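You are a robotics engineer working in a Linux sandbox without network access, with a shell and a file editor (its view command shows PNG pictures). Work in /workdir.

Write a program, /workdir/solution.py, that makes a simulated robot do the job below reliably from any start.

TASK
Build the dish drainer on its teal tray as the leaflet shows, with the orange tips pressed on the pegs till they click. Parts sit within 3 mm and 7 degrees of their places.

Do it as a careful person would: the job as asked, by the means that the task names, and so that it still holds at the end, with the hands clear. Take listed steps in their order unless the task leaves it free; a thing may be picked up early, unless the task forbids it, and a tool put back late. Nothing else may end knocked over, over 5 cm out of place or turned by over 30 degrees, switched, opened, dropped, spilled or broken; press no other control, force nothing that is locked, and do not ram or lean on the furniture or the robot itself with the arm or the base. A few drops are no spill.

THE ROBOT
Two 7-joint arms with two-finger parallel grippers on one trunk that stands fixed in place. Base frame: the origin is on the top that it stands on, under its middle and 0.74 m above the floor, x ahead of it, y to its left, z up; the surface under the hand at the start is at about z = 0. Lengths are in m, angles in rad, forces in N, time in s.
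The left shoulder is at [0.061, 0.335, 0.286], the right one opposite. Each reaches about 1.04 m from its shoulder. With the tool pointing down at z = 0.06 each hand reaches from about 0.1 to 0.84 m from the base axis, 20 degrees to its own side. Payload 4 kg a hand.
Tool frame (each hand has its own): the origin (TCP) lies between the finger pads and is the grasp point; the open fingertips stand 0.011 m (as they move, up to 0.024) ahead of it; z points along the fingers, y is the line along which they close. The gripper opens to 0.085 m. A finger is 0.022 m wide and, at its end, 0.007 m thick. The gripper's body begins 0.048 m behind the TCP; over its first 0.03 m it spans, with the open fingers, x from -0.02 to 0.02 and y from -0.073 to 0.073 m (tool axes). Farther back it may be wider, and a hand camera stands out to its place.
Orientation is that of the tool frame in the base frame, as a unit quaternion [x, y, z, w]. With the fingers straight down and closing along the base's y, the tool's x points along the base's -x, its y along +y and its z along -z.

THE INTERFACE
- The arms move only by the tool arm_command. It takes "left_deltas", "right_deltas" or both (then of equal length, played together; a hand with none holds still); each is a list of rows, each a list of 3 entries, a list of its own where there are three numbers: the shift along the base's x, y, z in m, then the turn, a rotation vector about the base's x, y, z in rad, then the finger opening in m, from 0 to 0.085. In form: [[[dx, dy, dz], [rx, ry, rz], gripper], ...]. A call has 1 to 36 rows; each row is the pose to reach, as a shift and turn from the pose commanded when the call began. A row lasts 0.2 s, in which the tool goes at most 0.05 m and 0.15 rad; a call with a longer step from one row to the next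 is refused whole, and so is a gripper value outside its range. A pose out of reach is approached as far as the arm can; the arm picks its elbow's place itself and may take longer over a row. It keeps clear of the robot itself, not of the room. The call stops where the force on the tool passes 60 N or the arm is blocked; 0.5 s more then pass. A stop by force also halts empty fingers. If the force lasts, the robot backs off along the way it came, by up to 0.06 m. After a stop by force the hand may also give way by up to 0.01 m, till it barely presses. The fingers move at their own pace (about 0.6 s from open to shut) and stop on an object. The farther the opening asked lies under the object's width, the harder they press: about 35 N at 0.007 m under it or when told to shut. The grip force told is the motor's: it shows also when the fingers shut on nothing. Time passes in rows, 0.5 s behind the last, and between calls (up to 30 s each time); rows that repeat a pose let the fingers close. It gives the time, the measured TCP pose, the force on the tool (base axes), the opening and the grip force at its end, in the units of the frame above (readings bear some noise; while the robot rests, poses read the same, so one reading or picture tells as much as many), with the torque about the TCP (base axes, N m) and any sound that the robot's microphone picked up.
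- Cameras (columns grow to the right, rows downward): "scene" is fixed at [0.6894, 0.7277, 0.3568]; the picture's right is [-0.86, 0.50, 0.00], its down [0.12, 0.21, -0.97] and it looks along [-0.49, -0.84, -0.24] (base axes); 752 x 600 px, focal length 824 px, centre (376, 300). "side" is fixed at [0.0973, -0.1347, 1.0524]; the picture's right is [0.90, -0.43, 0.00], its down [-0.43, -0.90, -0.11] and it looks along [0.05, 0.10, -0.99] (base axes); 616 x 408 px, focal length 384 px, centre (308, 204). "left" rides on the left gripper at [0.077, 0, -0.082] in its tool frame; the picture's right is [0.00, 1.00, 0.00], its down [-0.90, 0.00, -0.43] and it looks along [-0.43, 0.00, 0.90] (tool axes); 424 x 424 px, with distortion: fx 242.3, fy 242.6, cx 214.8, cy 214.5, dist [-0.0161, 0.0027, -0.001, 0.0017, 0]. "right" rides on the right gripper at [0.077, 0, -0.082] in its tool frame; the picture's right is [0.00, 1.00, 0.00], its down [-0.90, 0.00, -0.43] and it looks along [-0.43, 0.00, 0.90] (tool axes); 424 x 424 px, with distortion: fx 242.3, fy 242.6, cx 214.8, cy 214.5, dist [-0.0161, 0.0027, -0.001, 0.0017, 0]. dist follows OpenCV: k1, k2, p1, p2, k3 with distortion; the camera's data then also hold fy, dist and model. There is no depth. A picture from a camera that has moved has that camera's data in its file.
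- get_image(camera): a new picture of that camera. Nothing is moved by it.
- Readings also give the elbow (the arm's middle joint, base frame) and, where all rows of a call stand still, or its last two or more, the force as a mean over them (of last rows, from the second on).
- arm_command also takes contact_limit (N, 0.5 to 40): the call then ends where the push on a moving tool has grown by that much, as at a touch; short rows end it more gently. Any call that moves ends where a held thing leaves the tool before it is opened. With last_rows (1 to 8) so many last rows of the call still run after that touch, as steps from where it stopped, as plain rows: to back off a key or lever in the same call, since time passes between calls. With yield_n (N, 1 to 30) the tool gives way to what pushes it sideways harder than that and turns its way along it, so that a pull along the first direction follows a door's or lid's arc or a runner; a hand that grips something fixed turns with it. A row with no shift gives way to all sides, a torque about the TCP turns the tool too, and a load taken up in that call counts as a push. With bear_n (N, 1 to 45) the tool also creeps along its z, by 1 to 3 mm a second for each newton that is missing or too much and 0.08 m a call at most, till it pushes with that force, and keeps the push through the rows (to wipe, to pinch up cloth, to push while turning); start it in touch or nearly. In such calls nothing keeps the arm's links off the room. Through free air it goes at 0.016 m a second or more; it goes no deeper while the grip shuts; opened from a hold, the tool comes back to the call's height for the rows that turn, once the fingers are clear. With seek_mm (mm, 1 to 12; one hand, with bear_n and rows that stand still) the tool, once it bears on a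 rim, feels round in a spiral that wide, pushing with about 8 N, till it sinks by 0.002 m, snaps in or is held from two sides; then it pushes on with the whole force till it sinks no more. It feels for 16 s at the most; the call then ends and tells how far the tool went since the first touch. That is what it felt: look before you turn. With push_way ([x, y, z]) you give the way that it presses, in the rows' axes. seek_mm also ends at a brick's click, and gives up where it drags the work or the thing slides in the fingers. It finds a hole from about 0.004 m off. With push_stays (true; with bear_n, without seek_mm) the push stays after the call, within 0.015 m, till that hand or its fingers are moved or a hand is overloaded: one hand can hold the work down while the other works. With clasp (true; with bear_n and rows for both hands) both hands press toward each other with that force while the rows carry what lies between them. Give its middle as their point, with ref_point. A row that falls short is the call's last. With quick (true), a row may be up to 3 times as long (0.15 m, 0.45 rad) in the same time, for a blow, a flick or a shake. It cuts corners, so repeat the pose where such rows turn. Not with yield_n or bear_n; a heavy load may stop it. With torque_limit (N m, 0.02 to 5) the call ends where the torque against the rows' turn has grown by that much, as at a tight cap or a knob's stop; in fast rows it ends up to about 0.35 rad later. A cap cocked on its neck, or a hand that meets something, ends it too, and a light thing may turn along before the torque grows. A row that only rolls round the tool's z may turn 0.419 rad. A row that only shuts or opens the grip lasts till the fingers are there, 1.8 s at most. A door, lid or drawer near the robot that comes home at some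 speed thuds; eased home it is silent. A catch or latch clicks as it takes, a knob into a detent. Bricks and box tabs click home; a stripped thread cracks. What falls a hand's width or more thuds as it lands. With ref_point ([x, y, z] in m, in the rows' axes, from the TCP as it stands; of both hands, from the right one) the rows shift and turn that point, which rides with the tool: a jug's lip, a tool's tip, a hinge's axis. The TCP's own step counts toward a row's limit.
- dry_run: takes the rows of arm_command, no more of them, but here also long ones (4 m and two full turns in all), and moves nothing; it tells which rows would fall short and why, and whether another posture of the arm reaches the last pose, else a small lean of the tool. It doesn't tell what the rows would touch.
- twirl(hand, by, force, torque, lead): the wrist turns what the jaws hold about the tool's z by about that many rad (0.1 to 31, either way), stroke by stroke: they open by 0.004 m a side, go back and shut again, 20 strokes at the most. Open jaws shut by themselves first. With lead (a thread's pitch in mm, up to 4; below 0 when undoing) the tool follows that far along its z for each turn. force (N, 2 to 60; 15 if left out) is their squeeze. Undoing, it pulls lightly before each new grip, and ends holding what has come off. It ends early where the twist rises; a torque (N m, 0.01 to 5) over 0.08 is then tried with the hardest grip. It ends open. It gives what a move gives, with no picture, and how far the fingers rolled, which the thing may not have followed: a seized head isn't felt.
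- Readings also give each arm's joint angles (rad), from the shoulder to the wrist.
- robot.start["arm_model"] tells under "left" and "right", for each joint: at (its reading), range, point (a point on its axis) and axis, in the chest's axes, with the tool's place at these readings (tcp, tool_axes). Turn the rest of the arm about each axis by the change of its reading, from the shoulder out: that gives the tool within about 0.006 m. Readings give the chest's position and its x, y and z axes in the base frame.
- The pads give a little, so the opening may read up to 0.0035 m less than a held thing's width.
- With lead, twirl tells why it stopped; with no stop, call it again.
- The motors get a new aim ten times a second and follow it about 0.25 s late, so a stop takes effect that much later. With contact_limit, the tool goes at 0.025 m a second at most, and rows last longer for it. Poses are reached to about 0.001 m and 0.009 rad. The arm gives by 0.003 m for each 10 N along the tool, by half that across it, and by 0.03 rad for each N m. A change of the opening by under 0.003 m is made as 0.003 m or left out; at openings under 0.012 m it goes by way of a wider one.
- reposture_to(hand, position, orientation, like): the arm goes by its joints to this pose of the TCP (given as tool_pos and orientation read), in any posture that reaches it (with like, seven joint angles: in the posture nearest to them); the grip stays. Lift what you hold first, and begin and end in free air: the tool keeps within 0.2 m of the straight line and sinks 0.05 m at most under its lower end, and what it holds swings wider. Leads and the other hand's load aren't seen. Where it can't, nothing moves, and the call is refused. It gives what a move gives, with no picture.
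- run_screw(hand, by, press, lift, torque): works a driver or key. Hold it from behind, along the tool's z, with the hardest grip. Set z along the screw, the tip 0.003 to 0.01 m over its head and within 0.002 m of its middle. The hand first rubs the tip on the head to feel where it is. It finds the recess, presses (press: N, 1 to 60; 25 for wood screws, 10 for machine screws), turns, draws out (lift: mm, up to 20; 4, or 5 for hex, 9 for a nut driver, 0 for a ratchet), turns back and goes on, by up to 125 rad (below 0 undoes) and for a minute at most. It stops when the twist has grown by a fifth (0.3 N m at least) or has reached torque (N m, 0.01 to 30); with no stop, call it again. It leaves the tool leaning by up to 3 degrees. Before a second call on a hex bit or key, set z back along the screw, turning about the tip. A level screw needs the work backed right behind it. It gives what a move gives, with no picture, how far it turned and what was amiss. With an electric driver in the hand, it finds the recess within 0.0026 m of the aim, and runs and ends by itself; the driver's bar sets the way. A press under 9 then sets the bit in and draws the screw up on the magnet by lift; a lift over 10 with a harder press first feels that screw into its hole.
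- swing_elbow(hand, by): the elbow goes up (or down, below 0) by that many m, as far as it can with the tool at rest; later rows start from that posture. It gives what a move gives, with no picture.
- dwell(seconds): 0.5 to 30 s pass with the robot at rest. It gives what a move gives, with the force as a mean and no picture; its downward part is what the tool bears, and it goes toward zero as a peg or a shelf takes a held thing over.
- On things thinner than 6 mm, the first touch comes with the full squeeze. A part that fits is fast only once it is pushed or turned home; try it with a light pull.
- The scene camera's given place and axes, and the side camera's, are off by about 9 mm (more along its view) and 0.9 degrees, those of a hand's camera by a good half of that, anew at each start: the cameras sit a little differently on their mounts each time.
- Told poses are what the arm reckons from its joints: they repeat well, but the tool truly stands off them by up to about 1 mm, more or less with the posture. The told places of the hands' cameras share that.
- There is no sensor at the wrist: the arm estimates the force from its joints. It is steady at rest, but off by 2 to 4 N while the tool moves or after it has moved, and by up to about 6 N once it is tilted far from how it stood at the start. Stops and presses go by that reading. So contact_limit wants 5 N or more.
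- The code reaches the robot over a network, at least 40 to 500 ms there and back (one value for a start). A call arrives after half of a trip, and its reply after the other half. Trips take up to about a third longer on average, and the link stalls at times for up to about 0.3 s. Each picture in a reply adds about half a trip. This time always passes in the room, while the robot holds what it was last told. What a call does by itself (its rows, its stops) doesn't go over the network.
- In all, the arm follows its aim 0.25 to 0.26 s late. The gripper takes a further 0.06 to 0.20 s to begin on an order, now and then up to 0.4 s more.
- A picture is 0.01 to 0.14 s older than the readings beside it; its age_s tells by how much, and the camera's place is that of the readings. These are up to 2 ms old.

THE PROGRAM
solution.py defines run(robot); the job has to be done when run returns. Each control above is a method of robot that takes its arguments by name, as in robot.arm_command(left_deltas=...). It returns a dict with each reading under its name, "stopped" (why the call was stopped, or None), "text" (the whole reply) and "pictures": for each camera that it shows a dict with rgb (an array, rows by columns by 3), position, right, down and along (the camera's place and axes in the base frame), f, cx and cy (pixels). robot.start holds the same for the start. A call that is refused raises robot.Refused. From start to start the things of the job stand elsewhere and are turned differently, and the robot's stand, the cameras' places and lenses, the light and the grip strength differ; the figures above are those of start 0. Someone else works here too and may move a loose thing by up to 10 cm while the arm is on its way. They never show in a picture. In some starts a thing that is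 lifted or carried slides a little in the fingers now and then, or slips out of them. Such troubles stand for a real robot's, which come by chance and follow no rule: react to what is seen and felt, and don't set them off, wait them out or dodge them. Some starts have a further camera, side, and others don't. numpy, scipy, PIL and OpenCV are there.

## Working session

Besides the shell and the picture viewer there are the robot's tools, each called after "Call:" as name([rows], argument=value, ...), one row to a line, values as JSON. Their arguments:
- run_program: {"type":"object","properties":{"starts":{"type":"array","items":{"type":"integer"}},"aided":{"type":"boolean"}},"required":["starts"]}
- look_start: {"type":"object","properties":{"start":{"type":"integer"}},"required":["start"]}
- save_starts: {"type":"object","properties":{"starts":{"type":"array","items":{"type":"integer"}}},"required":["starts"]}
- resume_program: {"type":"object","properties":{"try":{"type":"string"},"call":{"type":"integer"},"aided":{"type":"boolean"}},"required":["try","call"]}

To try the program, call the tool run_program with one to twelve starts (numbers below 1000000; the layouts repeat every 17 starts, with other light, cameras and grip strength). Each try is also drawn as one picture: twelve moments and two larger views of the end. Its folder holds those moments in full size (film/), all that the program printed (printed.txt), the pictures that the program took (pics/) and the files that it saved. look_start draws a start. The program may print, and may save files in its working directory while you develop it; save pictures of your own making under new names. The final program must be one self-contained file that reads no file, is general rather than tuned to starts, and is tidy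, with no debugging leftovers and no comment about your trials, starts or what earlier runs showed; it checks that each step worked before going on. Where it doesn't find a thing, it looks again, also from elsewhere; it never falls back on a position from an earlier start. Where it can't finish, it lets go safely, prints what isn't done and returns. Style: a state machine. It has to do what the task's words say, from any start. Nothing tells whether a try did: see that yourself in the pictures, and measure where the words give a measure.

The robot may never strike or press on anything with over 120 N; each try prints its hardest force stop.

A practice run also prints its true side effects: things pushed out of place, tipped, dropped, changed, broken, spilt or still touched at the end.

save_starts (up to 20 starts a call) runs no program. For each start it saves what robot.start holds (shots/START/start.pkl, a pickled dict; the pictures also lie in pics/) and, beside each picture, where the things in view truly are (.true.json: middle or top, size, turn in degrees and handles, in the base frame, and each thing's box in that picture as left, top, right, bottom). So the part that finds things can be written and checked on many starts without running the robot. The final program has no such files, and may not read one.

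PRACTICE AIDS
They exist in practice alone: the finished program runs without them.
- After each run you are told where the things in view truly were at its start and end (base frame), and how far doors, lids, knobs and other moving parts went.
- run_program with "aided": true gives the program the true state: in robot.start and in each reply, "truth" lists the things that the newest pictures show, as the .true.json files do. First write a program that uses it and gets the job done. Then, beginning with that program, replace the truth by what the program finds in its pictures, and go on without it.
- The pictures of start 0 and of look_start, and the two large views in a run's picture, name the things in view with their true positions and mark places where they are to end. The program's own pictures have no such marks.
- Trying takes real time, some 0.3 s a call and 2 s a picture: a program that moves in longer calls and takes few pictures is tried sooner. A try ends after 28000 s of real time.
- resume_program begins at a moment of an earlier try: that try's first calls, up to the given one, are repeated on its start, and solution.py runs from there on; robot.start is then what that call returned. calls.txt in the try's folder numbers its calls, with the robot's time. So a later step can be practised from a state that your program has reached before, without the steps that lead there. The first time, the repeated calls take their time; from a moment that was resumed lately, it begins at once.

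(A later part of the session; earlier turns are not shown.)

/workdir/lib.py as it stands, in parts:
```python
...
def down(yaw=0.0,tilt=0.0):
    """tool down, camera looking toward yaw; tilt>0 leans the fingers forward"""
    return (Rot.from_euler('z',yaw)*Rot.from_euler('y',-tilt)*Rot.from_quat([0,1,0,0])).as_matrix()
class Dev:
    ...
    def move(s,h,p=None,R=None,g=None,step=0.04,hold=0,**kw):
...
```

View /workdir/v/a.png

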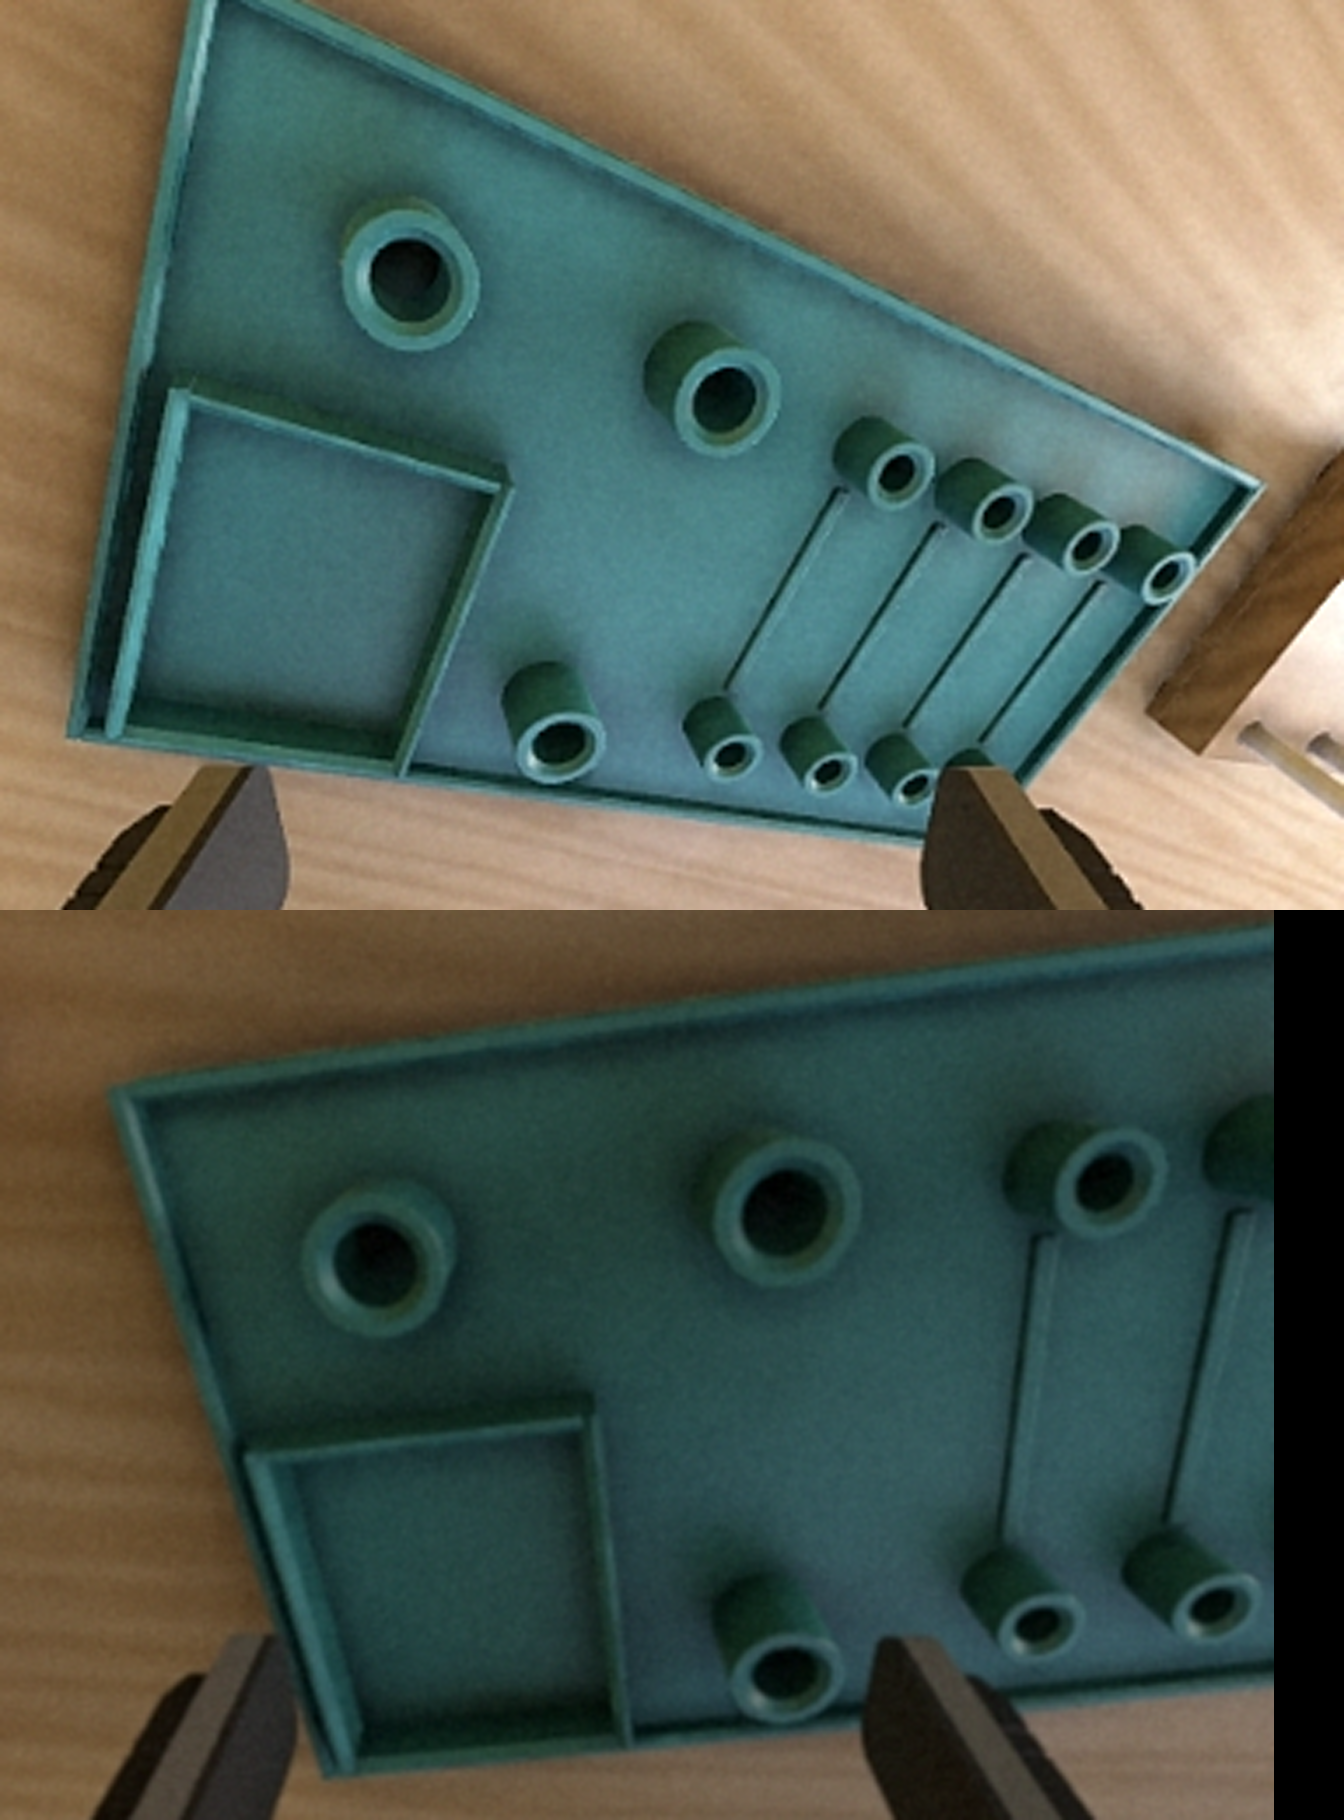

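View /workdir/v/b.png

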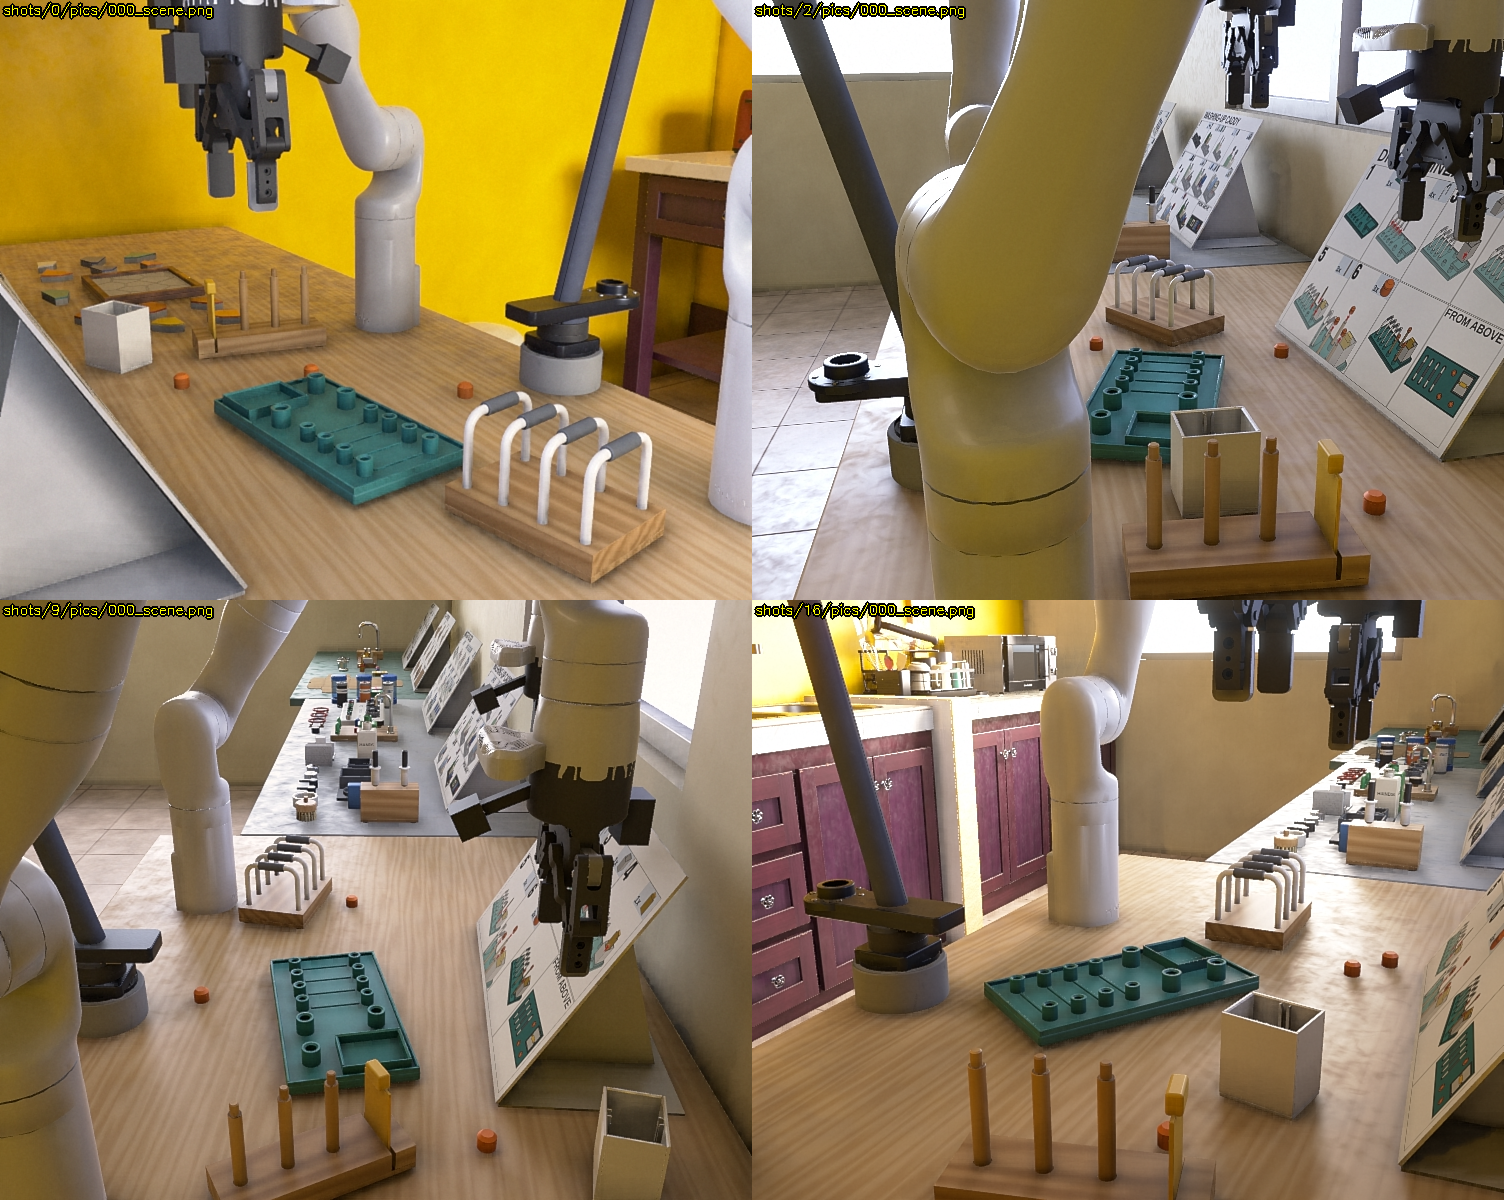

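```bash
cd /workdir; cat > geo.py <<'E'
import numpy as np,cv2,pickle,glob,math
from scipy.spatial.transform import Rotation as Rot
from scipy.optimize import least_squares
def load(f):
    d=pickle.load(open(f,'rb')); return d['pic'] if 'pic' in d else d
class Cam:
    def __init__(s,pic,cal=np.zeros(7)):
        R=np.stack([pic['right'],pic['down'],pic['along']],1); u,_,vt=np.linalg.svd(R); R=u@vt
        s.C=pic['position']+R@cal[:3]; s.R=R@Rot.from_rotvec(cal[3:6]).as_matrix()
        k=1+(cal[6] if len(cal)>6 else 0)
        s.f=np.array([pic['f'],pic.get('fy',pic['f'])])*k; s.c=np.array([pic['cx'],pic['cy']])-0.5; s.d=np.array(pic.get('dist',np.zeros(5))); s.rgb=pic['rgb']
    def dist(s,x,y):
        k1,k2,p1,p2,k3=s.d; r=x*x+y*y; g=1+r*(k1+r*(k2+r*k3))
        return x*g+2*p1*x*y+p2*(r+2*x*x), y*g+p1*(r+2*y*y)+2*p2*x*y
    def proj(s,P):
        q=(np.asarray(P)-s.C)@s.R; x,y=s.dist(q[...,0]/q[...,2],q[...,1]/q[...,2]); return np.stack([x,y],-1)*s.f+s.c
    def ray(s,uv):
        t=(np.asarray(uv,float)-s.c)/s.f; x,y=t[...,0].copy(),t[...,1].copy()
        for _ in range(4):
            a,b=s.dist(x,y); x+=t[...,0]-a; y+=t[...,1]-b
        return np.stack([x,y,np.ones_like(x)],-1)@s.R.T
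    def plane(s,uv,z):
        r=s.ray(uv); return s.C+r*((z-s.C[2])/r[...,2])[...,None]
def Rz(a): return np.array([[math.cos(a),-math.sin(a),0],[math.sin(a),math.cos(a),0],[0,0,1]])
def ortho(cam,o,yaw,z,w,h,res):
    xs=np.arange(-w/2,w/2,res); ys=np.arange(h/2,-h/2,-res); X,Y=np.meshgrid(xs,ys)
    P=np.stack([X,Y,np.full_like(X,z)],-1)@Rz(yaw).T+[o[0],o[1],0]
    uv=cam.proj(P).astype(np.float32); return cv2.remap(cam.rgb,uv[...,0],uv[...,1],cv2.INTER_CUBIC)
E
cat > b1.py <<'E'
from geo import *
R='runs/003_start0/'
fs=sorted(glob.glob(R+'*_tray_*.pkl'))
pics=[load(f) for f in fs]; hand=[0 if 'left' in f else 1 for f in fs]
o=np.array([.325,.011,0]); yaw=math.radians(-82)
def holes(pic):
    g=pic['rgb'].astype(np.float32); b=cv2.GaussianBlur(g,(0,0),2); teal=((b[...,1]>1.25*b[...,0])&(b[...,2]>1.1*b[...,0])).astype(np.uint8)
    teal=cv2.morphologyEx(teal,cv2.MORPH_CLOSE,np.ones((15,15)))
    v=g[...,1]+g[...,2]; ref=np.median(v[teal>0]); m=((v<0.45*ref)&(teal>0)).astype(np.uint8)
    n,l,st,c=cv2.connectedComponentsWithStats(m)
    return np.array([c[i] for i in range(1,n) if 25<st[i,4]<600 and st[i,4]>0.62*st[i,2]*st[i,3] and 0.5<st[i,2]/st[i,3]<2])
H=[holes(p) for p in pics]
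P=(Cam(pics[0]).plane(H[0],0.029)-o)@Rz(yaw); P=P[np.lexsort((P[:,0].round(2),P[:,1]>0))]; print(P.round(4))
obs=[]
for i,(p,h) in enumerate(zip(pics,H)):
    Q=(Cam(p).plane(h,0.029)-o)@Rz(yaw)
    for q,uv in zip(Q,h):
        d=np.linalg.norm(P-q,axis=1)
        if d.min()<0.012: obs.append((i,d.argmin(),*uv))
obs=np.array(obs); print(len(obs))
def res(x):
    pts=x[14:].reshape(-1,3)@Rz(yaw).T+o; r=[]
    for i,p in enumerate(pics):
        m=obs[obs[:,0]==i]; r.append((Cam(p,x[7*hand[i]:7*hand[i]+7]).proj(pts[m[:,1].astype(int)])-m[:,2:]).ravel())
    return np.concatenate(r)
s=least_squares(res,np.r_[np.zeros(14),P.ravel()],loss='soft_l1',f_scale=0.4,x_scale=1e-3)
np.set_printoptions(suppress=True,linewidth=150)
print((s.x[:14].reshape(2,7)*1000).round(2)); print((s.x[14:].reshape(-1,3)*1000).round(2)); r=res(s.x).reshape(-1,2); print(r.std(0))
for i in range(len(pics)): m=obs[:,0]==i; print(fs[i][-18:],m.sum(),np.median(r[m],0).round(2),r[m].std(0).round(2))
np.save('cal0.npy',s.x[:14].reshape(2,7))
E
python3 b1.py
```

```text
[[-0.1084 -0.0309  0.029 ]
 [-0.0778 -0.0312  0.029 ]
 [-0.0471 -0.0317  0.029 ]
 [-0.0164 -0.0322  0.029 ]
 [ 0.0301 -0.0355  0.029 ]
 [ 0.0888 -0.0364  0.029 ]
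 [-0.1075  0.0458  0.029 ]
 [-0.0769  0.0455  0.029 ]
 [-0.0462  0.0448  0.029 ]
 [-0.0152  0.0445  0.029 ]
 [ 0.0314  0.0464  0.029 ]]
161
[[ -6.19  -2.16 -10.1   11.76   4.85 -16.25  -2.8 ]
 [  0.93   3.72   1.65  11.5    6.14 -18.86  10.35]]
[[-108.65  -42.27   27.9 ]
 [ -76.34  -42.22   28.2 ]
 [ -44.    -42.09   28.49]
 [ -11.82  -41.99   29.21]
 [  36.25  -43.89   32.61]
 [  96.7   -43.81   32.61]
 [-108.5    38.13   28.28]
 [ -76.36   38.2    28.29]
 [ -44.08   38.19   28.85]
 [ -11.95   38.14   29.33]
 [  36.26   40.32   33.14]]
[1.0541103  0.58307636]
/left_tray_0_0.pkl 11 [ 0.09 -0.04] [0.1  0.15]
/left_tray_0_1.pkl 11 [ 0.02 -0.09] [0.11 0.15]
/left_tray_1_0.pkl 11 [0.13 0.06] [0.09 0.15]
/left_tray_1_1.pkl 11 [ 0.03 -0.12] [0.2  1.02]
/left_tray_2_0.pkl 0 [nan nan] [nan nan]
/left_tray_2_1.pkl 5 [0.06 0.36] [0.16 0.14]
/left_tray_3_0.pkl 0 [nan nan] [nan nan]
/left_tray_3_1.pkl 0 [nan nan] [nan nan]
/left_tray_4_0.pkl 7 [-0.23  0.06] [0.16 0.1 ]
/left_tray_4_1.pkl 10 [-0.28  0.11] [0.18 0.08]
/left_tray_5_0.pkl 8 [-0.   -0.03] [0.09 0.19]
/left_tray_5_1.pkl 11 [-0.09 -0.06] [0.12 0.18]
right_tray_0_0.pkl 10 [-0.36 -0.18] [0.11 0.24]
right_tray_0_1.pkl 8 [-0.07  0.08] [0.07 0.08]
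right_tray_1_0.pkl 9 [ 0.05 -0.07] [0.17 0.17]
right_tray_1_1.pkl 7 [0.35 0.16] [0.23 0.13]
right_tray_2_0.pkl 8 [0.13 0.14] [0.05 0.13]
right_tray_2_1.pkl 7 [ 0.18 -0.13] [0.13 0.16]
right_tray_3_0.pkl 7 [0.13 0.51] [0.11 0.15]
right_tray_3_1.pkl 7 [-0.52 -0.77] [4.4  1.77]
right_tray_4_0.pkl 4 [-0.17  0.22] [0.39 0.07]
right_tray_4_1.pkl 3 [0.02 0.23] [0.25 0.29]
right_tray_5_0.pkl 3 [ 0.04 -0.1 ] [0.18 0.08]
right_tray_5_1.pkl 3 [-0.05 -0.23] [0.29 0.08]
numpy/_core/fromnumeric.py:3860: RuntimeWarning: Mean of empty slice.
  return _methods._mean(a, axis=axis, dtype=dtype,
numpy/_core/_methods.py:136: RuntimeWarning: invalid value encountered in divide
  ret = um.true_divide(
numpy/_core/_methods.py:222: RuntimeWarning: Degrees of freedom <= 0 for slice
  ret = _var(a, axis=axis, dtype=dtype, out=out, ddof=ddof,
numpy/_core/_methods.py:180: RuntimeWarning: invalid value encountered in divide
  arrmean = um.true_divide(arrmean, div, out=arrmean,
numpy/_core/_methods.py:211: RuntimeWarning: invalid value encountered in divide
  ret = um.true_divide(
```

```bash
cd /workdir; python3 - <<'E' 2>&1 | grep -v -i warn
src=open('b1.py').read()
a,b=src.split('obs=[]')
exec(a)
cal=np.zeros((2,7))
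for it in range(3):
    obs=[]
    for i,(p,h) in enumerate(zip(pics,H)):
        Q=(Cam(p,cal[hand[i]]).plane(h,0.029)-o)@Rz(yaw)
        for q,uv in zip(Q,h):
            d=np.linalg.norm((P-q)[:,:2],axis=1)
            if d.min()<(0.012 if it==0 else 0.005): obs.append((i,d.argmin(),*uv))
    obs=np.array(obs)
    def res(x):
        pts=x[14:].reshape(-1,3)@Rz(yaw).T+o; r=[]
        for i,p in enumerate(pics):
            m=obs[obs[:,0]==i]; r.append((Cam(p,x[7*hand[i]:7*hand[i]+7]).proj(pts[m[:,1].astype(int)])-m[:,2:]).ravel())
        return np.concatenate(r)
    s=least_squares(res,np.r_[cal.ravel(),P.ravel()],loss='soft_l1',f_scale=0.4,x_scale=1e-3)
    cal=s.x[:14].reshape(2,7); P=s.x[14:].reshape(-1,3)
np.set_printoptions(suppress=True,linewidth=150)
print((cal*1000).round(2)); print((P*1000).round(2)); r=res(s.x).reshape(-1,2); print(r.std(0))
for i in range(len(pics)): m=obs[:,0]==i; print(fs[i][-18:],m.sum(),np.median(r[m],0).round(2),r[m].std(0).round(2))
np.save('cal0.npy',cal)
E
```

```text
[[-0.1084 -0.0309  0.029 ]
 [-0.0778 -0.0312  0.029 ]
 [-0.0471 -0.0317  0.029 ]
 [-0.0164 -0.0322  0.029 ]
 [ 0.0301 -0.0355  0.029 ]
 [ 0.0888 -0.0364  0.029 ]
 [-0.1075  0.0458  0.029 ]
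 [-0.0769  0.0455  0.029 ]
 [-0.0462  0.0448  0.029 ]
 [-0.0152  0.0445  0.029 ]
 [ 0.0314  0.0464  0.029 ]]
[[ -6.09  -2.04 -10.94  11.11   4.85 -14.76  -1.57]
 [  1.58   4.14   2.52  12.49   3.48 -17.33   3.24]]
[[-108.95  -41.97   28.29]
 [ -76.57  -42.     28.61]
 [ -44.24  -41.94   28.85]
 [ -12.06  -41.87   29.18]
 [  36.17  -43.81   32.8 ]
 [  96.75  -43.81   32.79]
 [-109.06   38.7    28.09]
 [ -76.6    38.57   28.51]
 [ -44.24   38.49   29.12]
 [ -12.11   38.55   29.2 ]
 [  36.25   40.67   32.95]]
[0.29678063 0.37124544]
/left_tray_0_0.pkl 11 [ 0.08 -0.05] [0.13 0.18]
/left_tray_0_1.pkl 11 [-0.01 -0.03] [0.11 0.14]
/left_tray_1_0.pkl 11 [ 0.2  -0.13] [0.11 0.17]
/left_tray_1_1.pkl 11 [ 0.18 -0.15] [0.19 0.98]
/left_tray_2_0.pkl 11 [0.09 0.08] [0.14 0.12]
/left_tray_2_1.pkl 10 [ 0.05 -0.02] [0.16 0.18]
/left_tray_3_0.pkl 11 [-0.08  0.3 ] [0.19 0.11]
/left_tray_3_1.pkl 11 [0.05 0.11] [0.13 0.13]
/left_tray_4_0.pkl 7 [-0.42  0.05] [0.2  0.08]
/left_tray_4_1.pkl 10 [-0.52  0.13] [0.23 0.08]
/left_tray_5_0.pkl 8 [-0.03 -0.12] [0.11 0.21]
/left_tray_5_1.pkl 11 [-0.15 -0.07] [0.1  0.18]
right_tray_0_0.pkl 11 [-0.37 -0.12] [0.29 0.32]
right_tray_0_1.pkl 11 [-0.11  0.08] [0.2 0.3]
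right_tray_1_0.pkl 11 [ 0.07 -0.16] [0.12 0.23]
right_tray_1_1.pkl 11 [0.22 0.18] [0.26 0.23]
right_tray_2_0.pkl 10 [0.1  0.23] [0.07 0.15]
right_tray_2_1.pkl 9 [ 0.17 -0.11] [0.17 0.13]
right_tray_3_0.pkl 8 [0.13 0.46] [0.07 0.17]
right_tray_3_1.pkl 6 [-0.52 -0.56] [0.11 0.27]
right_tray_4_0.pkl 4 [0.02 0.43] [0.41 0.15]
right_tray_4_1.pkl 3 [0.11 0.26] [0.21 0.45]
right_tray_5_0.pkl 4 [ 0.08 -0.05] [0.19 0.15]
right_tray_5_1.pkl 3 [-0.25 -0.43] [0.43 0.03]
```

```bash
cd /workdir; python3 - <<'E'
import pickle,numpy as np
np.set_printoptions(suppress=True,linewidth=170,precision=4)
from scipy.spatial.transform import Rotation as Rot
for s in range(17):
    d=pickle.load(open(f'shots/{s}/start.pkl','rb'))
    print(s,d['left_joint angles'],d['right_joint angles'],d['chest axes'][0], d['pictures']['right']['cx'],d['pictures']['right']['dist'][:2])
for s in (0,5):
  d=pickle.load(open(f'shots/{s}/start.pkl','rb'))
  for h in('left','right'):
    m=d['arm_model'][h]; P=np.array(m['point']);A=np.array(m['axis']);at=np.array(m['at']);tcp=np.array(m['tcp']);R=np.array(m['tool_axes']).T
    for j in range(7):
        Q=Rot.from_rotvec(-A[j]/np.linalg.norm(A[j])*at[j]).as_matrix()
        tcp=P[j]+Q@(tcp-P[j]);R=Q@R;A[j+1:]=A[j+1:]@Q.T;P[j+1:]=P[j]+(P[j+1:]-P[j])@Q.T
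    print(h);print(np.c_[P,A]);print(tcp,R.ravel())
E
```

```text
0 [0.192, 0.422, -0.52, 1.475, 0.211, 1.302, 2.414] [1.918, -0.572, 1.136, 1.81, 0.513, 1.592, 2.299] [1.0, 0.0, 0.0] 214.8 [-0.0161  0.0027]
1 [0.192, 0.349, -0.459, 1.388, 0.154, 1.44, 2.496] [-0.632, 0.548, -1.267, 1.518, 0.524, 1.463, 2.489] [1.0, 0.0, 0.0] 214.8 [-0.0161  0.0027]
2 [-0.106, 0.084, -0.384, 1.679, 0.033, 1.382, 2.862] [0.195, 0.443, -0.501, 1.553, 0.222, 1.203, 2.407] [1.0, 0.0004, 0.0] 214.8 [-0.0161  0.0027]
3 [0.454, 0.387, -0.187, 1.244, 0.072, 1.515, 2.51] [0.185, 0.567, 0.874, 1.377, -0.433, 1.391, -2.456] [1.0, 0.0004, 0.0] 214.8 [-0.0161  0.0027]
4 [0.241, 0.405, -0.454, 1.436, 0.178, 1.34, 2.438] [0.696, 0.473, 1.26, 1.745, -0.471, 1.276, -2.466] [1.0, 0.0004, 0.0] 214.8 [-0.0161  0.0027]
5 [0.295, 0.356, 0.696, 1.44, -0.227, 1.428, -2.74] [0.602, 0.269, -0.161, 1.492, 0.044, 1.386, 2.377] [1.0, 0.0004, 0.0] 214.8 [-0.0161  0.0027]
6 [-0.093, 0.195, -0.539, 1.555, 0.101, 1.421, 2.686] [-0.281, 0.278, -0.848, 1.574, 0.211, 1.384, 2.555] [1.0, 0.0004, 0.0] 214.8 [-0.0161  0.0027]
7 [0.428, 0.681, -0.318, 0.918, 0.197, 1.567, 2.464] [0.202, 0.347, 0.874, 1.48, -0.267, 1.438, -2.464] [1.0, 0.0, 0.0] 214.8 [-0.0161  0.0027]
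8 [0.794, 0.476, 1.283, 1.597, -0.463, 1.415, -2.609] [0.126, 0.398, -0.576, 1.466, 0.216, 1.34, 2.424] [1.0, 0.0004, 0.0] 214.8 [-0.0161  0.0027]
9 [0.195, 0.609, -0.496, 1.201, 0.278, 1.395, 2.478] [-0.396, 0.499, -0.89, 1.616, 0.405, 1.223, 2.566] [1.0, 0.0004, 0.0] 214.8 [-0.0161  0.0027]
10 [0.14, 0.44, -0.557, 1.573, 0.243, 1.203, 2.4] [-0.764, 0.534, -1.393, 1.503, 0.525, 1.538, 2.522] [1.0, 0.0, 0.0] 214.8 [-0.0161  0.0027]
11 [0.325, 0.41, -0.379, 1.333, 0.15, 1.426, 2.443] [-0.649, 0.616, -1.384, 1.51, 0.606, 1.513, 2.407] [1.0, 0.0004, 0.0] 214.8 [-0.0161  0.0027]
12 [0.719, 0.353, -0.08, 1.522, 0.03, 1.269, 2.337] [0.168, 0.438, 0.81, 1.637, -0.335, 1.211, -2.426] [1.0, 0.0004, 0.0] 214.8 [-0.0161  0.0027]
13 [-0.101, 0.356, -0.763, 1.529, 0.246, 1.358, 2.457] [-0.499, 0.536, -1.171, 1.412, 0.49, 1.51, 2.492] [1.0, 0.0004, 0.0] 214.8 [-0.0161  0.0027]
14 [0.752, 0.403, -0.077, 1.522, 0.031, 1.218, 2.304] [0.26, 0.201, 0.78, 1.555, -0.141, 1.443, -2.613] [1.0, 0.0, 0.0] 214.8 [-0.0161  0.0027]
15 [0.07, 0.351, -0.55, 1.567, 0.19, 1.274, 2.494] [-0.82, 0.771, -1.559, 1.745, 0.78, 1.438, 2.278] [1.0, 0.0004, 0.0] 214.8 [-0.0161  0.0027]
16 [0.147, 0.36, -0.483, 1.518, 0.169, 1.309, 2.492] [-0.145, 0.314, -0.787, 1.447, 0.222, 1.473, 2.503] [1.0, 0.0, 0.0] 214.8 [-0.0161  0.0027]
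left
[[ 0.06    0.33   -0.1283  0.      0.     -1.    ]
 [ 0.06    0.3354  0.      0.      1.      0.    ]
 [ 0.06    0.3418  0.2104  0.     -0.      1.    ]
 [ 0.06    0.3354  0.4208 -0.0001  1.      0.    ]
 [ 0.0599  0.329   0.6292 -0.     -0.0001  1.    ]
 [ 0.06    0.3288  0.7351  0.      1.0001  0.0001]
 [ 0.06    0.3286  0.9026  0.0001 -0.0001  1.    ]]
[0.0599 0.3286 1.0446] [-1.     -0.      0.0001  0.     -1.     -0.0001  0.0001 -0.0001  1.    ]
right
[[ 0.06   -0.33   -0.1283  0.      0.      1.    ]
 [ 0.06   -0.3354  0.      0.0001  1.0001  0.    ]
 [ 0.06   -0.3418  0.2103  0.      0.0001 -1.    ]
 [ 0.06   -0.3354  0.4208  0.      1.      0.    ]
 [ 0.06   -0.3291  0.6292  0.0002  0.0001 -1.    ]
 [ 0.06   -0.3289  0.7351 -0.      1.      0.0001]
 [ 0.06   -0.3287  0.9026  0.      0.0001 -1.    ]]
[ 0.0599 -0.3287  1.0446] [-1.     -0.     -0.      0.     -1.     -0.0001 -0.     -0.0001  1.    ]
left
[[ 0.06    0.33   -0.1283  0.      0.     -1.    ]
 [ 0.06    0.3353  0.     -0.0001  1.      0.    ]
 [ 0.06    0.3417  0.2104  0.      0.      0.9999]
 [ 0.06    0.3354  0.4208 -0.0001  1.      0.    ]
 [ 0.0601  0.329   0.6292  0.0001  0.      1.    ]
 [ 0.0601  0.3288  0.7352 -0.0001  1.      0.0001]
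 [ 0.0602  0.3287  0.9026  0.0001 -0.0001  1.    ]]
[0.0602 0.3287 1.0447] [-1.     -0.      0.0001  0.     -1.     -0.0001  0.0001 -0.0001  1.    ]
right
[[ 0.06   -0.33   -0.1283  0.      0.      1.    ]
 [ 0.06   -0.3353  0.      0.      1.0001  0.    ]
 [ 0.06   -0.3417  0.2104 -0.      0.     -1.    ]
 [ 0.06   -0.3354  0.4208  0.      1.     -0.    ]
 [ 0.0599 -0.329   0.6292  0.     -0.0001 -1.    ]
 [ 0.0599 -0.3288  0.7352 -0.      1.     -0.0001]
 [ 0.06   -0.3286  0.9027 -0.0001 -0.0001 -1.    ]]
[ 0.06   -0.3287  1.0447] [-1.      0.      0.0001 -0.     -1.      0.0001  0.0001  0.0001  1.    ]
```

```bash
cd /workdir; cat > kin.py <<'E'
SH={'left':np.array([0.06,0.33,0.2858]),'right':np.array([0.06,-0.33,0.2858])}
def ik(h,p,R):
    S=SH[h]; W=p-0.3095*R[:,2]; v=W-S; d=np.linalg.norm(v); a,b=0.4208,0.3143
    q4=math.acos(np.clip((d*d-a*a-b*b)/(2*a*b),-1,1)); az=math.atan2(v[1],v[0])
    q2=math.acos(v[2]/d)-math.atan2(b*math.sin(q4),a+b*math.cos(q4))
    M=Rot.from_euler('ZY',[az,q2+q4]).as_matrix().T@R@np.diag([-1,-1,1])
    q5,q6,q7=Rot.from_matrix(M).as_euler('ZYZ'); s=1 if h=='left' else -1
    return np.array([-s*az,q2,0,q4,s*q5,q6,s*q7])
E
cat lib.py kin.py > solution.py; cat >> solution.py <<'E'
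def run(robot):
    np.set_printoptions(suppress=True,precision=2,linewidth=200)
    D=Dev(robot); r=math.radians
    def sync(o):
        for h in('left','right'):
            D.p[h]=np.array(o[h+'_tool_pos']); D.R[h]=Rot.from_quat(o[h+'_orientation']).as_matrix()
    def rep(h,p,R):
        q=ik(h,np.array(p),R)
        o=robot.reposture_to(hand=h,position=list(p),orientation=Rot.from_matrix(R).as_quat().tolist(),like=q.tolist()); sync(o)
        print('REP',q,o[h+'_joint angles'],o[h+'_tool_pos'],o['clock'],o['stopped']); return o
    o=rep('left',[0.3,0.6,0.3],down(r(-90))); print(o['text'])
    rep('right',[0.35,-0.3,0.3],down(r(90)))
    o=robot.dry_run(right_deltas=[[[0,0,0],[0,0,r(-100)],0.05],[[-0.2,0,-0.1],[0,0,0],0.05]]); print(o)
    o=robot.dry_run(right_deltas=[[[0,0.1,0],[0,0,r(20)],0.05]]); print(o)
    h='right'; y0=90
    for p,y,t in [([0.3,0,0.2],90,0),([0.3,0,0.2],180,0),([0.3,0,0.2],270,0),([0.3,0,0.2],350,0),([0.3,0.25,0.2],350,0),([0.2,0.3,0.2],270,0),([0.3,0,0.2],200,0),([0.22,-0.33,0.2],180,20),([0.22,-0.33,0.14],180,20),([0.22,-0.33,0.14],130,15),([0.3,-0.33,0.2],90,0),([0.3,-0.15,0.15],90,30),([0.3,-0.15,0.15],130,30),([0.4,-0.3,0.2],40,0),([0.4,0.0,0.2],90,0),([0.4,-0.3,0.2],0,0)]:
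        R=down(r(y),r(t)); o=D.move(h,p,R)
        print('    ',ik(h,np.array(p),R),np.array(o[h+'_joint angles']),o['clock'],[l for l in o['text'].split('\n') if not l.startswith(('left_','right_','chest','clock'))])
        if np.linalg.norm(np.array(o[h+'_tool_pos'])-p)>0.004: sync(o)
E
```

```text
(no output)
```

Call:
run_program(starts=[0])

```text
start 0: the program ran to its end; ended at 60 s after 20 calls; force stops 0; side effects: none; picture: runs/004_start0/film.png
truly, at the start (base frame, m): drainer tray middle [0.325, 0.011, 0.017], turned -82.0 degrees; plate hoop middle [0.233, 0.318, 0.053], turned -78.0 degrees; plate hoop middle [0.241, 0.279, 0.053], turned -78.0 degrees; plate hoop middle [0.249, 0.24, 0.053], turned -78.0 degrees; plate hoop middle [0.258, 0.201, 0.053], turned -78.0 degrees; cup peg middle [0.205, -0.311, 0.061], turned -100.0 degrees; cup peg middle [0.248, -0.319, 0.061], turned -100.0 degrees; cup peg middle [0.291, -0.327, 0.061], turned -100.0 degrees; cutlery cup middle [0.463, -0.346, 0.039], turned -152.0 degrees; cup divider middle [0.337, -0.335, 0.055], turned -100.0 degrees; peg tip middle [0.417, -0.22, 0.009], turned -153.0 degrees; peg tip middle [0.264, -0.17, 0.009], turned 68.0 degrees; peg tip middle [0.132, -0.019, 0.009], turned -49.0 degrees; dish drainer leaflet middle [0.606, 0.016, 0.133], turned -89.0 degrees; peg block middle [0.272, -0.323, 0.014], turned -100.0 degrees; hoop block middle [0.245, 0.26, 0.013], turned -78.0 degrees
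truly, at the end (base frame, m): drainer tray middle [0.325, 0.011, 0.017], turned -82.0 degrees; plate hoop middle [0.233, 0.318, 0.053], turned -78.0 degrees; plate hoop middle [0.241, 0.279, 0.053], turned -78.0 degrees; plate hoop middle [0.249, 0.24, 0.053], turned -78.0 degrees; plate hoop middle [0.258, 0.201, 0.053], turned -78.0 degrees; cup peg middle [0.205, -0.311, 0.061], turned -100.0 degrees; cup peg middle [0.248, -0.319, 0.061], turned -100.0 degrees; cup peg middle [0.291, -0.327, 0.061], turned -100.0 degrees; cutlery cup middle [0.463, -0.346, 0.039], turned -152.0 degrees; cup divider middle [0.337, -0.335, 0.055], turned -100.0 degrees; peg tip middle [0.417, -0.22, 0.009], turned -153.0 degrees; peg tip middle [0.264, -0.17, 0.009], turned 68.0 degrees; peg tip middle [0.132, -0.019, 0.009], turned -49.0 degrees; peg block middle [0.272, -0.323, 0.014], turned -100.0 degrees; tile shard middle [0.357, -0.473, 0.007], turned -120.0 degrees; tile shard middle [0.455, -0.474, 0.007], turned -38.0 degrees
t joints allow a turn about the tool's z of: [2.443, -4.887]"]
right to [ 0.22 -0.33  0.2 ] got [0.2209, -0.3302, 0.2005] F [1.0, 2.0, -0.7] w 0.0852 stop None pics []
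     [ 0.    0.09  0.    2.24 -0.    1.17 -0.  ] [-0.44  0.11 -0.47  2.22  0.04  1.17 -0.05] 43.2 ["right joints allow a turn about the tool's z of: [2.967, -5.061]"]
right to [ 0.22 -0.33  0.14] got [0.2201, -0.3306, 0.1402] F [1.3, 1.1, 0.4] w 0.0852 stop None pics []
     [ 0.    0.23  0.    2.34 -0.    0.92 -0.  ] [-0.44  0.27 -0.51  2.33  0.13  0.93 -0.17] 44.9 ["right joints allow a turn about the tool's z of: [3.142, -5.061]"]
right to [ 0.22 -0.33  0.14] got [0.2204, -0.3304, 0.1405] F [1.2, -0.7, -1.0] w 0.0852 stop None pics []
     [-0.28  0.12  0.    2.45 -0.2   0.8  -0.43] [-0.59  0.13 -0.32  2.44 -0.15  0.79 -0.49] 46.9 ["right joints allow a turn about the tool's z of: [2.618, -5.76]"]
right to [ 0.3  -0.33  0.2 ] got [0.3007, -0.3297, 0.2003] F [-1.3, -0.4, -1.4] w 0.0852 stop None pics []
     [ 0.   -0.01  0.    2.26  0.    0.89 -1.57] [-0.4  -0.   -0.4   2.25  0.    0.89 -1.56] 48.7 ["right joints allow a turn about the tool's z of: [1.396, -4.538]"]
right to [ 0.3  -0.15  0.15] got [0.3005, -0.1506, 0.1503] F [1.5, -0.4, -0.3] w 0.0852 stop None pics []
     [ 0.1   0.23  0.    2.43 -0.95  0.66 -0.86] [-0.46  0.29 -0.67  2.42 -0.75  0.5  -1.08] 50.4 ["right joints allow a turn about the tool's z of: [2.094, -6.283]"]
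right to [ 0.3  -0.15  0.15] got [0.3009, -0.1508, 0.1506] F [1.6, 0.0, -0.7] w 0.0852 stop None pics []
     [ 0.18  0.4   0.    2.13 -0.55  0.98 -0.65] [-0.29  0.47 -0.61  2.11 -0.29  0.86 -0.95] 52.0 ["right joints allow a turn about the tool's z of: [2.443, -5.934]"]
right to [ 0.4 -0.3  0.2] got [0.4004, -0.3005, 0.2006] F [0.4, 0.4, -0.3] w 0.0852 stop None pics []
     [ 0.09  0.21  0.    2.   -0.    0.93 -2.53] [ 0.    0.21 -0.1   2.    0.03  0.93 -2.56] 55.0 ["right joints allow a turn about the tool's z of: [0.524, -6.283]"]
right to [0.4 0.  0.2] got [0.4002, 0.0005, 0.1999] F [-0.2, -0.3, -0.5] w 0.0852 stop None pics []
     [ 0.77  0.49  0.    1.58 -0.    1.08 -2.34] [ 0.5   0.53 -0.42  1.56  0.24  1.1  -2.54] 57.1 ["right joints allow a turn about the tool's z of: [1.745, -6.283]"]
right to [ 0.4 -0.3  0.2] got [0.4004, -0.3002, 0.2005] F [0.7, 1.8, -0.3] w 0.0852 stop None pics []
     [ 0.09  0.21  0.    2.   -0.    0.93  3.05] [ 0.55  0.23  0.56  2.01 -0.15  0.94 -3.05] 60.2 ["right joints allow a turn about the tool's z of: [0.0, -6.283]"]
```

```bash
cd /workdir; cat runs/004_start0/printed.txt | cut -c1-700
```

```text
REP [-0.84  0.15  0.    1.72  0.    1.27 -0.73] [-0.82, 0.145, 0.033, 1.726, -0.003, 1.272, -0.719] [0.2995, 0.6004, 0.2998] 9.8 None
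clock: 9.8
left_tool_pos: [0.2995, 0.6004, 0.2998]
left_orientation: [0.706, 0.708, -0.001, -0.001]
left_force: [0.9, 0.6, -1.8]
left_wrist_torque: [0.09, 0.08, 0.03]
left_width: 0.0852
left_finger_force: 0.1
left_joint angles: [-0.82, 0.145, 0.033, 1.726, -0.003, 1.272, -0.719]
left_elbow: [0.098, 0.378, 0.7019]
right_tool_pos: [0.3496, -0.2984, 0.3431]
right_orientation: [0.002, 1.0, 0.0, 0.0]
right_force: [-0.1, -0.1, -0.1]
right_wrist_torque: [0.0, -0.02, 0.0]
right_width: 0.0852
right_finger_force: 0.1
right_joint angles: [1.918, -0.572, 1.136, 1.81, 0.513, 1.592, 2.299]
right_elbow: [0.1441, -0.536, 0.6431]
chest position: [-0.0001, 0.0002, 0.2859]
chest axes: [[1.0, 0.0, 0.0], [0.0, 1.0, 0.0], [0.0, 0.0, 1.0]]
REP [ 0.1  -0.02  0.    1.9  -0.    1.26 -1.67] [0.271, -0.019, 0.166, 1.904, 0.005, 1.262, -1.677] [0.3498, -0.3, 0.2998] 21.9 None
{'stopped': None, 'text': 'right hand would fall short: row 1, 2 (row 1: joint 7 at its end (1 is at the shoulder); short by 0.0 m and 0.367 rad; no clear posture reaches the last pose from here)', 'right hand would fall short': 'row 1, 2 (row 1: joint 7 at its end (1 is at the shoulder); short by 0.0 m and 0.367 rad; no clear posture reaches the last pose from here)', 'pictures': {}}
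{'stopped': None, 'text': 'every row is in reach', 'every row is in reach': '', 'pictures': {}}
right to [0.3 0.  0.2] got [0.2999, 0.001, 0.1999] F [1.2, 0.1, -0.1] w 0.0852 stop None pics []
     [ 0.94  0.35  0.    1.8  -0.    0.99 -2.51] [ 0.82  0.36 -0.17  1.79  0.08  0.99 -2.59] 24.6 ["right joints allow a turn about the tool's z of: [0.524, -6.283]"]
right to [0.3 0.  0.2] got [0.3002, 0.0002, 0.2] F [0.0, -0.6, -0.1] w 0.0852 stop None pics []
     [ 0.94  0.35  0.    1.8  -0.    0.99 -0.94] [ 0.56  0.4  -0.51  1.79  0.22  1.01 -1.16] 27.5 ["right joints allow a turn about the tool's z of: [3.316, -5.236]"]
right to [0.3 0.  0.2] got [0.3001, 0.0004, 0.2002] F [0.6, -0.7, -0.4] w 0.0852 stop None pics []
     [ 0.94  0.35  0.    1.8  -0.    0.99  0.63] [ 0.3   0.52 -0.93  1.77  0.47  1.09  0.18] 30.5 ["right joints allow a turn about the tool's z of: [4.887, -3.665]"]
right to [0.3 0.  0.2] got [0.3004, 0.0, 0.2005] F [-0.2, 1.1, -0.3] w 0.0852 stop None pics []
     [ 0.94  0.35  0.    1.8  -0.    0.99  2.03] [ 0.16  0.71 -1.29  1.77  0.73  1.24  1.32] 33.1 ["right joints allow a turn about the tool's z of: [5.061, -2.269]"]
right to [0.3  0.25 0.2 ] got [0.2998, 0.2497, 0.1997] F [0.8, -1.6, 0.0] w 0.0852 stop None pics []
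     [ 1.18  0.86  0.    0.88 -0.    1.4   1.79] [ 0.86  1.04 -1.04  0.85  0.84  1.58  1.41] 35.0 ["right joints allow a turn about the tool's z of: [4.887, -1.745]"]
right to [0.2 0.3 0.2] got [0.2006, 0.3, 0.2] F [0.5, -0.6, 0.6] w 0.0852 stop None pics []
     [ 1.35  0.91  0.    0.77 -0.    1.46  0.22] [ 1.11  1.02 -0.82  0.74  0.67  1.56 -0.06] 37.6 ["right joints allow a turn about the tool's z of: [3.316, -0.873]"]
right to [0.3 0.  0.2] got [0.3, -0.0003, 0.1999] F [0.4, 1.0, -0.8] w 0.0852 stop None pics []
     [ 0.94  0.35  0.    1.8  -0.    0.99 -0.59] [ 0.43  0.45 -0.72  1.78  0.33  1.03 -0.92] 40.0 ["right joints allow a turn about the tool's z of: [2.443, -4.887]"]
right to [ 0.22 -0.33  0.2 ] got [0.2209, -0.3302, 0.2005] F [1.0, 2.0, -0.7] w 0.0852 stop None pics []
     [ 0.    0.09  0.    2.24 -0.    1.17 -0.  ] [-0.44  0.11 -0.47  2.22  0.04  1.17 -0.05] 43.2 ["right joints allow a turn about the tool's z of: [2.967, -5.061]"]
right to [ 0.22 -0.33  0.14] got [0.2201, -0.3306, 0.1402] F [1.3, 1.1, 0.4] w 0.0852 stop None pics []
     [ 0.    0.23  0.    2.34 -0.    0.92 -0.  ] [-0.44  0.27 -0.51  2.33  0.13  0.93 -0.17] 44.9 ["right joints allow a turn about the tool's z of: [3.142, -5.061]"]
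right to [ 0.22 -0.33  0.14] got [0.2204, -0.3304, 0.1405] F [1.2, -0.7, -1.0] w 0.0852 stop None pics []
     [-0.28  0.12  0.    2.45 -0.2   0.8  -0.43] [-0.59  0.13 -0.32  2.44 -0.15  0.79 -0.49] 46.9 ["right joints allow a turn about the tool's z of: [2.618, -5.76]"]
right to [ 0.3  -0.33  0.2 ] got [0.3007, -0.3297, 0.2003] F [-1.3, -0.4, -1.4] w 0.0852 stop None pics []
     [ 0.   -0.01  0.    2.26  0.    0.89 -1.57] [-0.4  -0.   -0.4   2.25  0.    0.89 -1.56] 48.7 ["right joints allow a turn about the tool's z of: [1.396, -4.538]"]
right to [ 0.3  -0.15  0.15] got [0.3005, -0.1506, 0.1503] F [1.5, -0.4, -0.3] w 0.0852 stop None pics []
     [ 0.1   0.23  0.    2.43 -0.95  0.66 -0.86] [-0.46  0.29 -0.67  2.42 -0.75  0.5  -1.08] 50.4 ["right joints allow a turn about the tool's z of: [2.094, -6.283]"]
right to [ 0.3  -0.15  0.15] got [0.3009, -0.1508, 0.1506] F [1.6, 0.0, -0.7] w 0.0852 stop None pics []
     [ 0.18  0.4   0.    2.13 -0.55  0.98 -0.65] [-0.29  0.47 -0.61  2.11 -0.29  0.86 -0.95] 52.0 ["right joints allow a turn about the tool's z of: [2.443, -5.934]"]
right to [ 0.4 -0.3  0.2] got [0.4004, -0.3005, 0.2006] F [0.4, 0.4, -0.3] w 0.0852 stop None pics []
     [ 0.09  0.21  0.    2.   -0.    0.93 -2.53] [ 0.    0.21 -0.1   2.    0.03  0.93 -2.56] 55.0 ["right joints allow a turn about the tool's z of: [0.524, -6.283]"]
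right to [0.4 0.  0.2] got [0.4002, 0.0005, 0.1999] F [-0.2, -0.3, -0.5] w 0.0852 stop None pics []
     [ 0.77  0.49  0.    1.58 -0.    1.08 -2.34] [ 0.5   0.53 -0.42  1.56  0.24  1.1  -2.54] 57.1 ["right joints allow a turn about the tool's z of: [1.745, -6.283]"]
right to [ 0.4 -0.3  0.2] got [0.4004, -0.3002, 0.2005] F [0.7, 1.8, -0.3] w 0.0852 stop None pics []
     [ 0.09  0.21  0.    2.   -0.    0.93  3.05] [ 0.55  0.23  0.56  2.01 -0.15  0.94 -3.05] 60.2 ["right joints allow a turn about the tool's z of: [0.0, -6.283]"]
```

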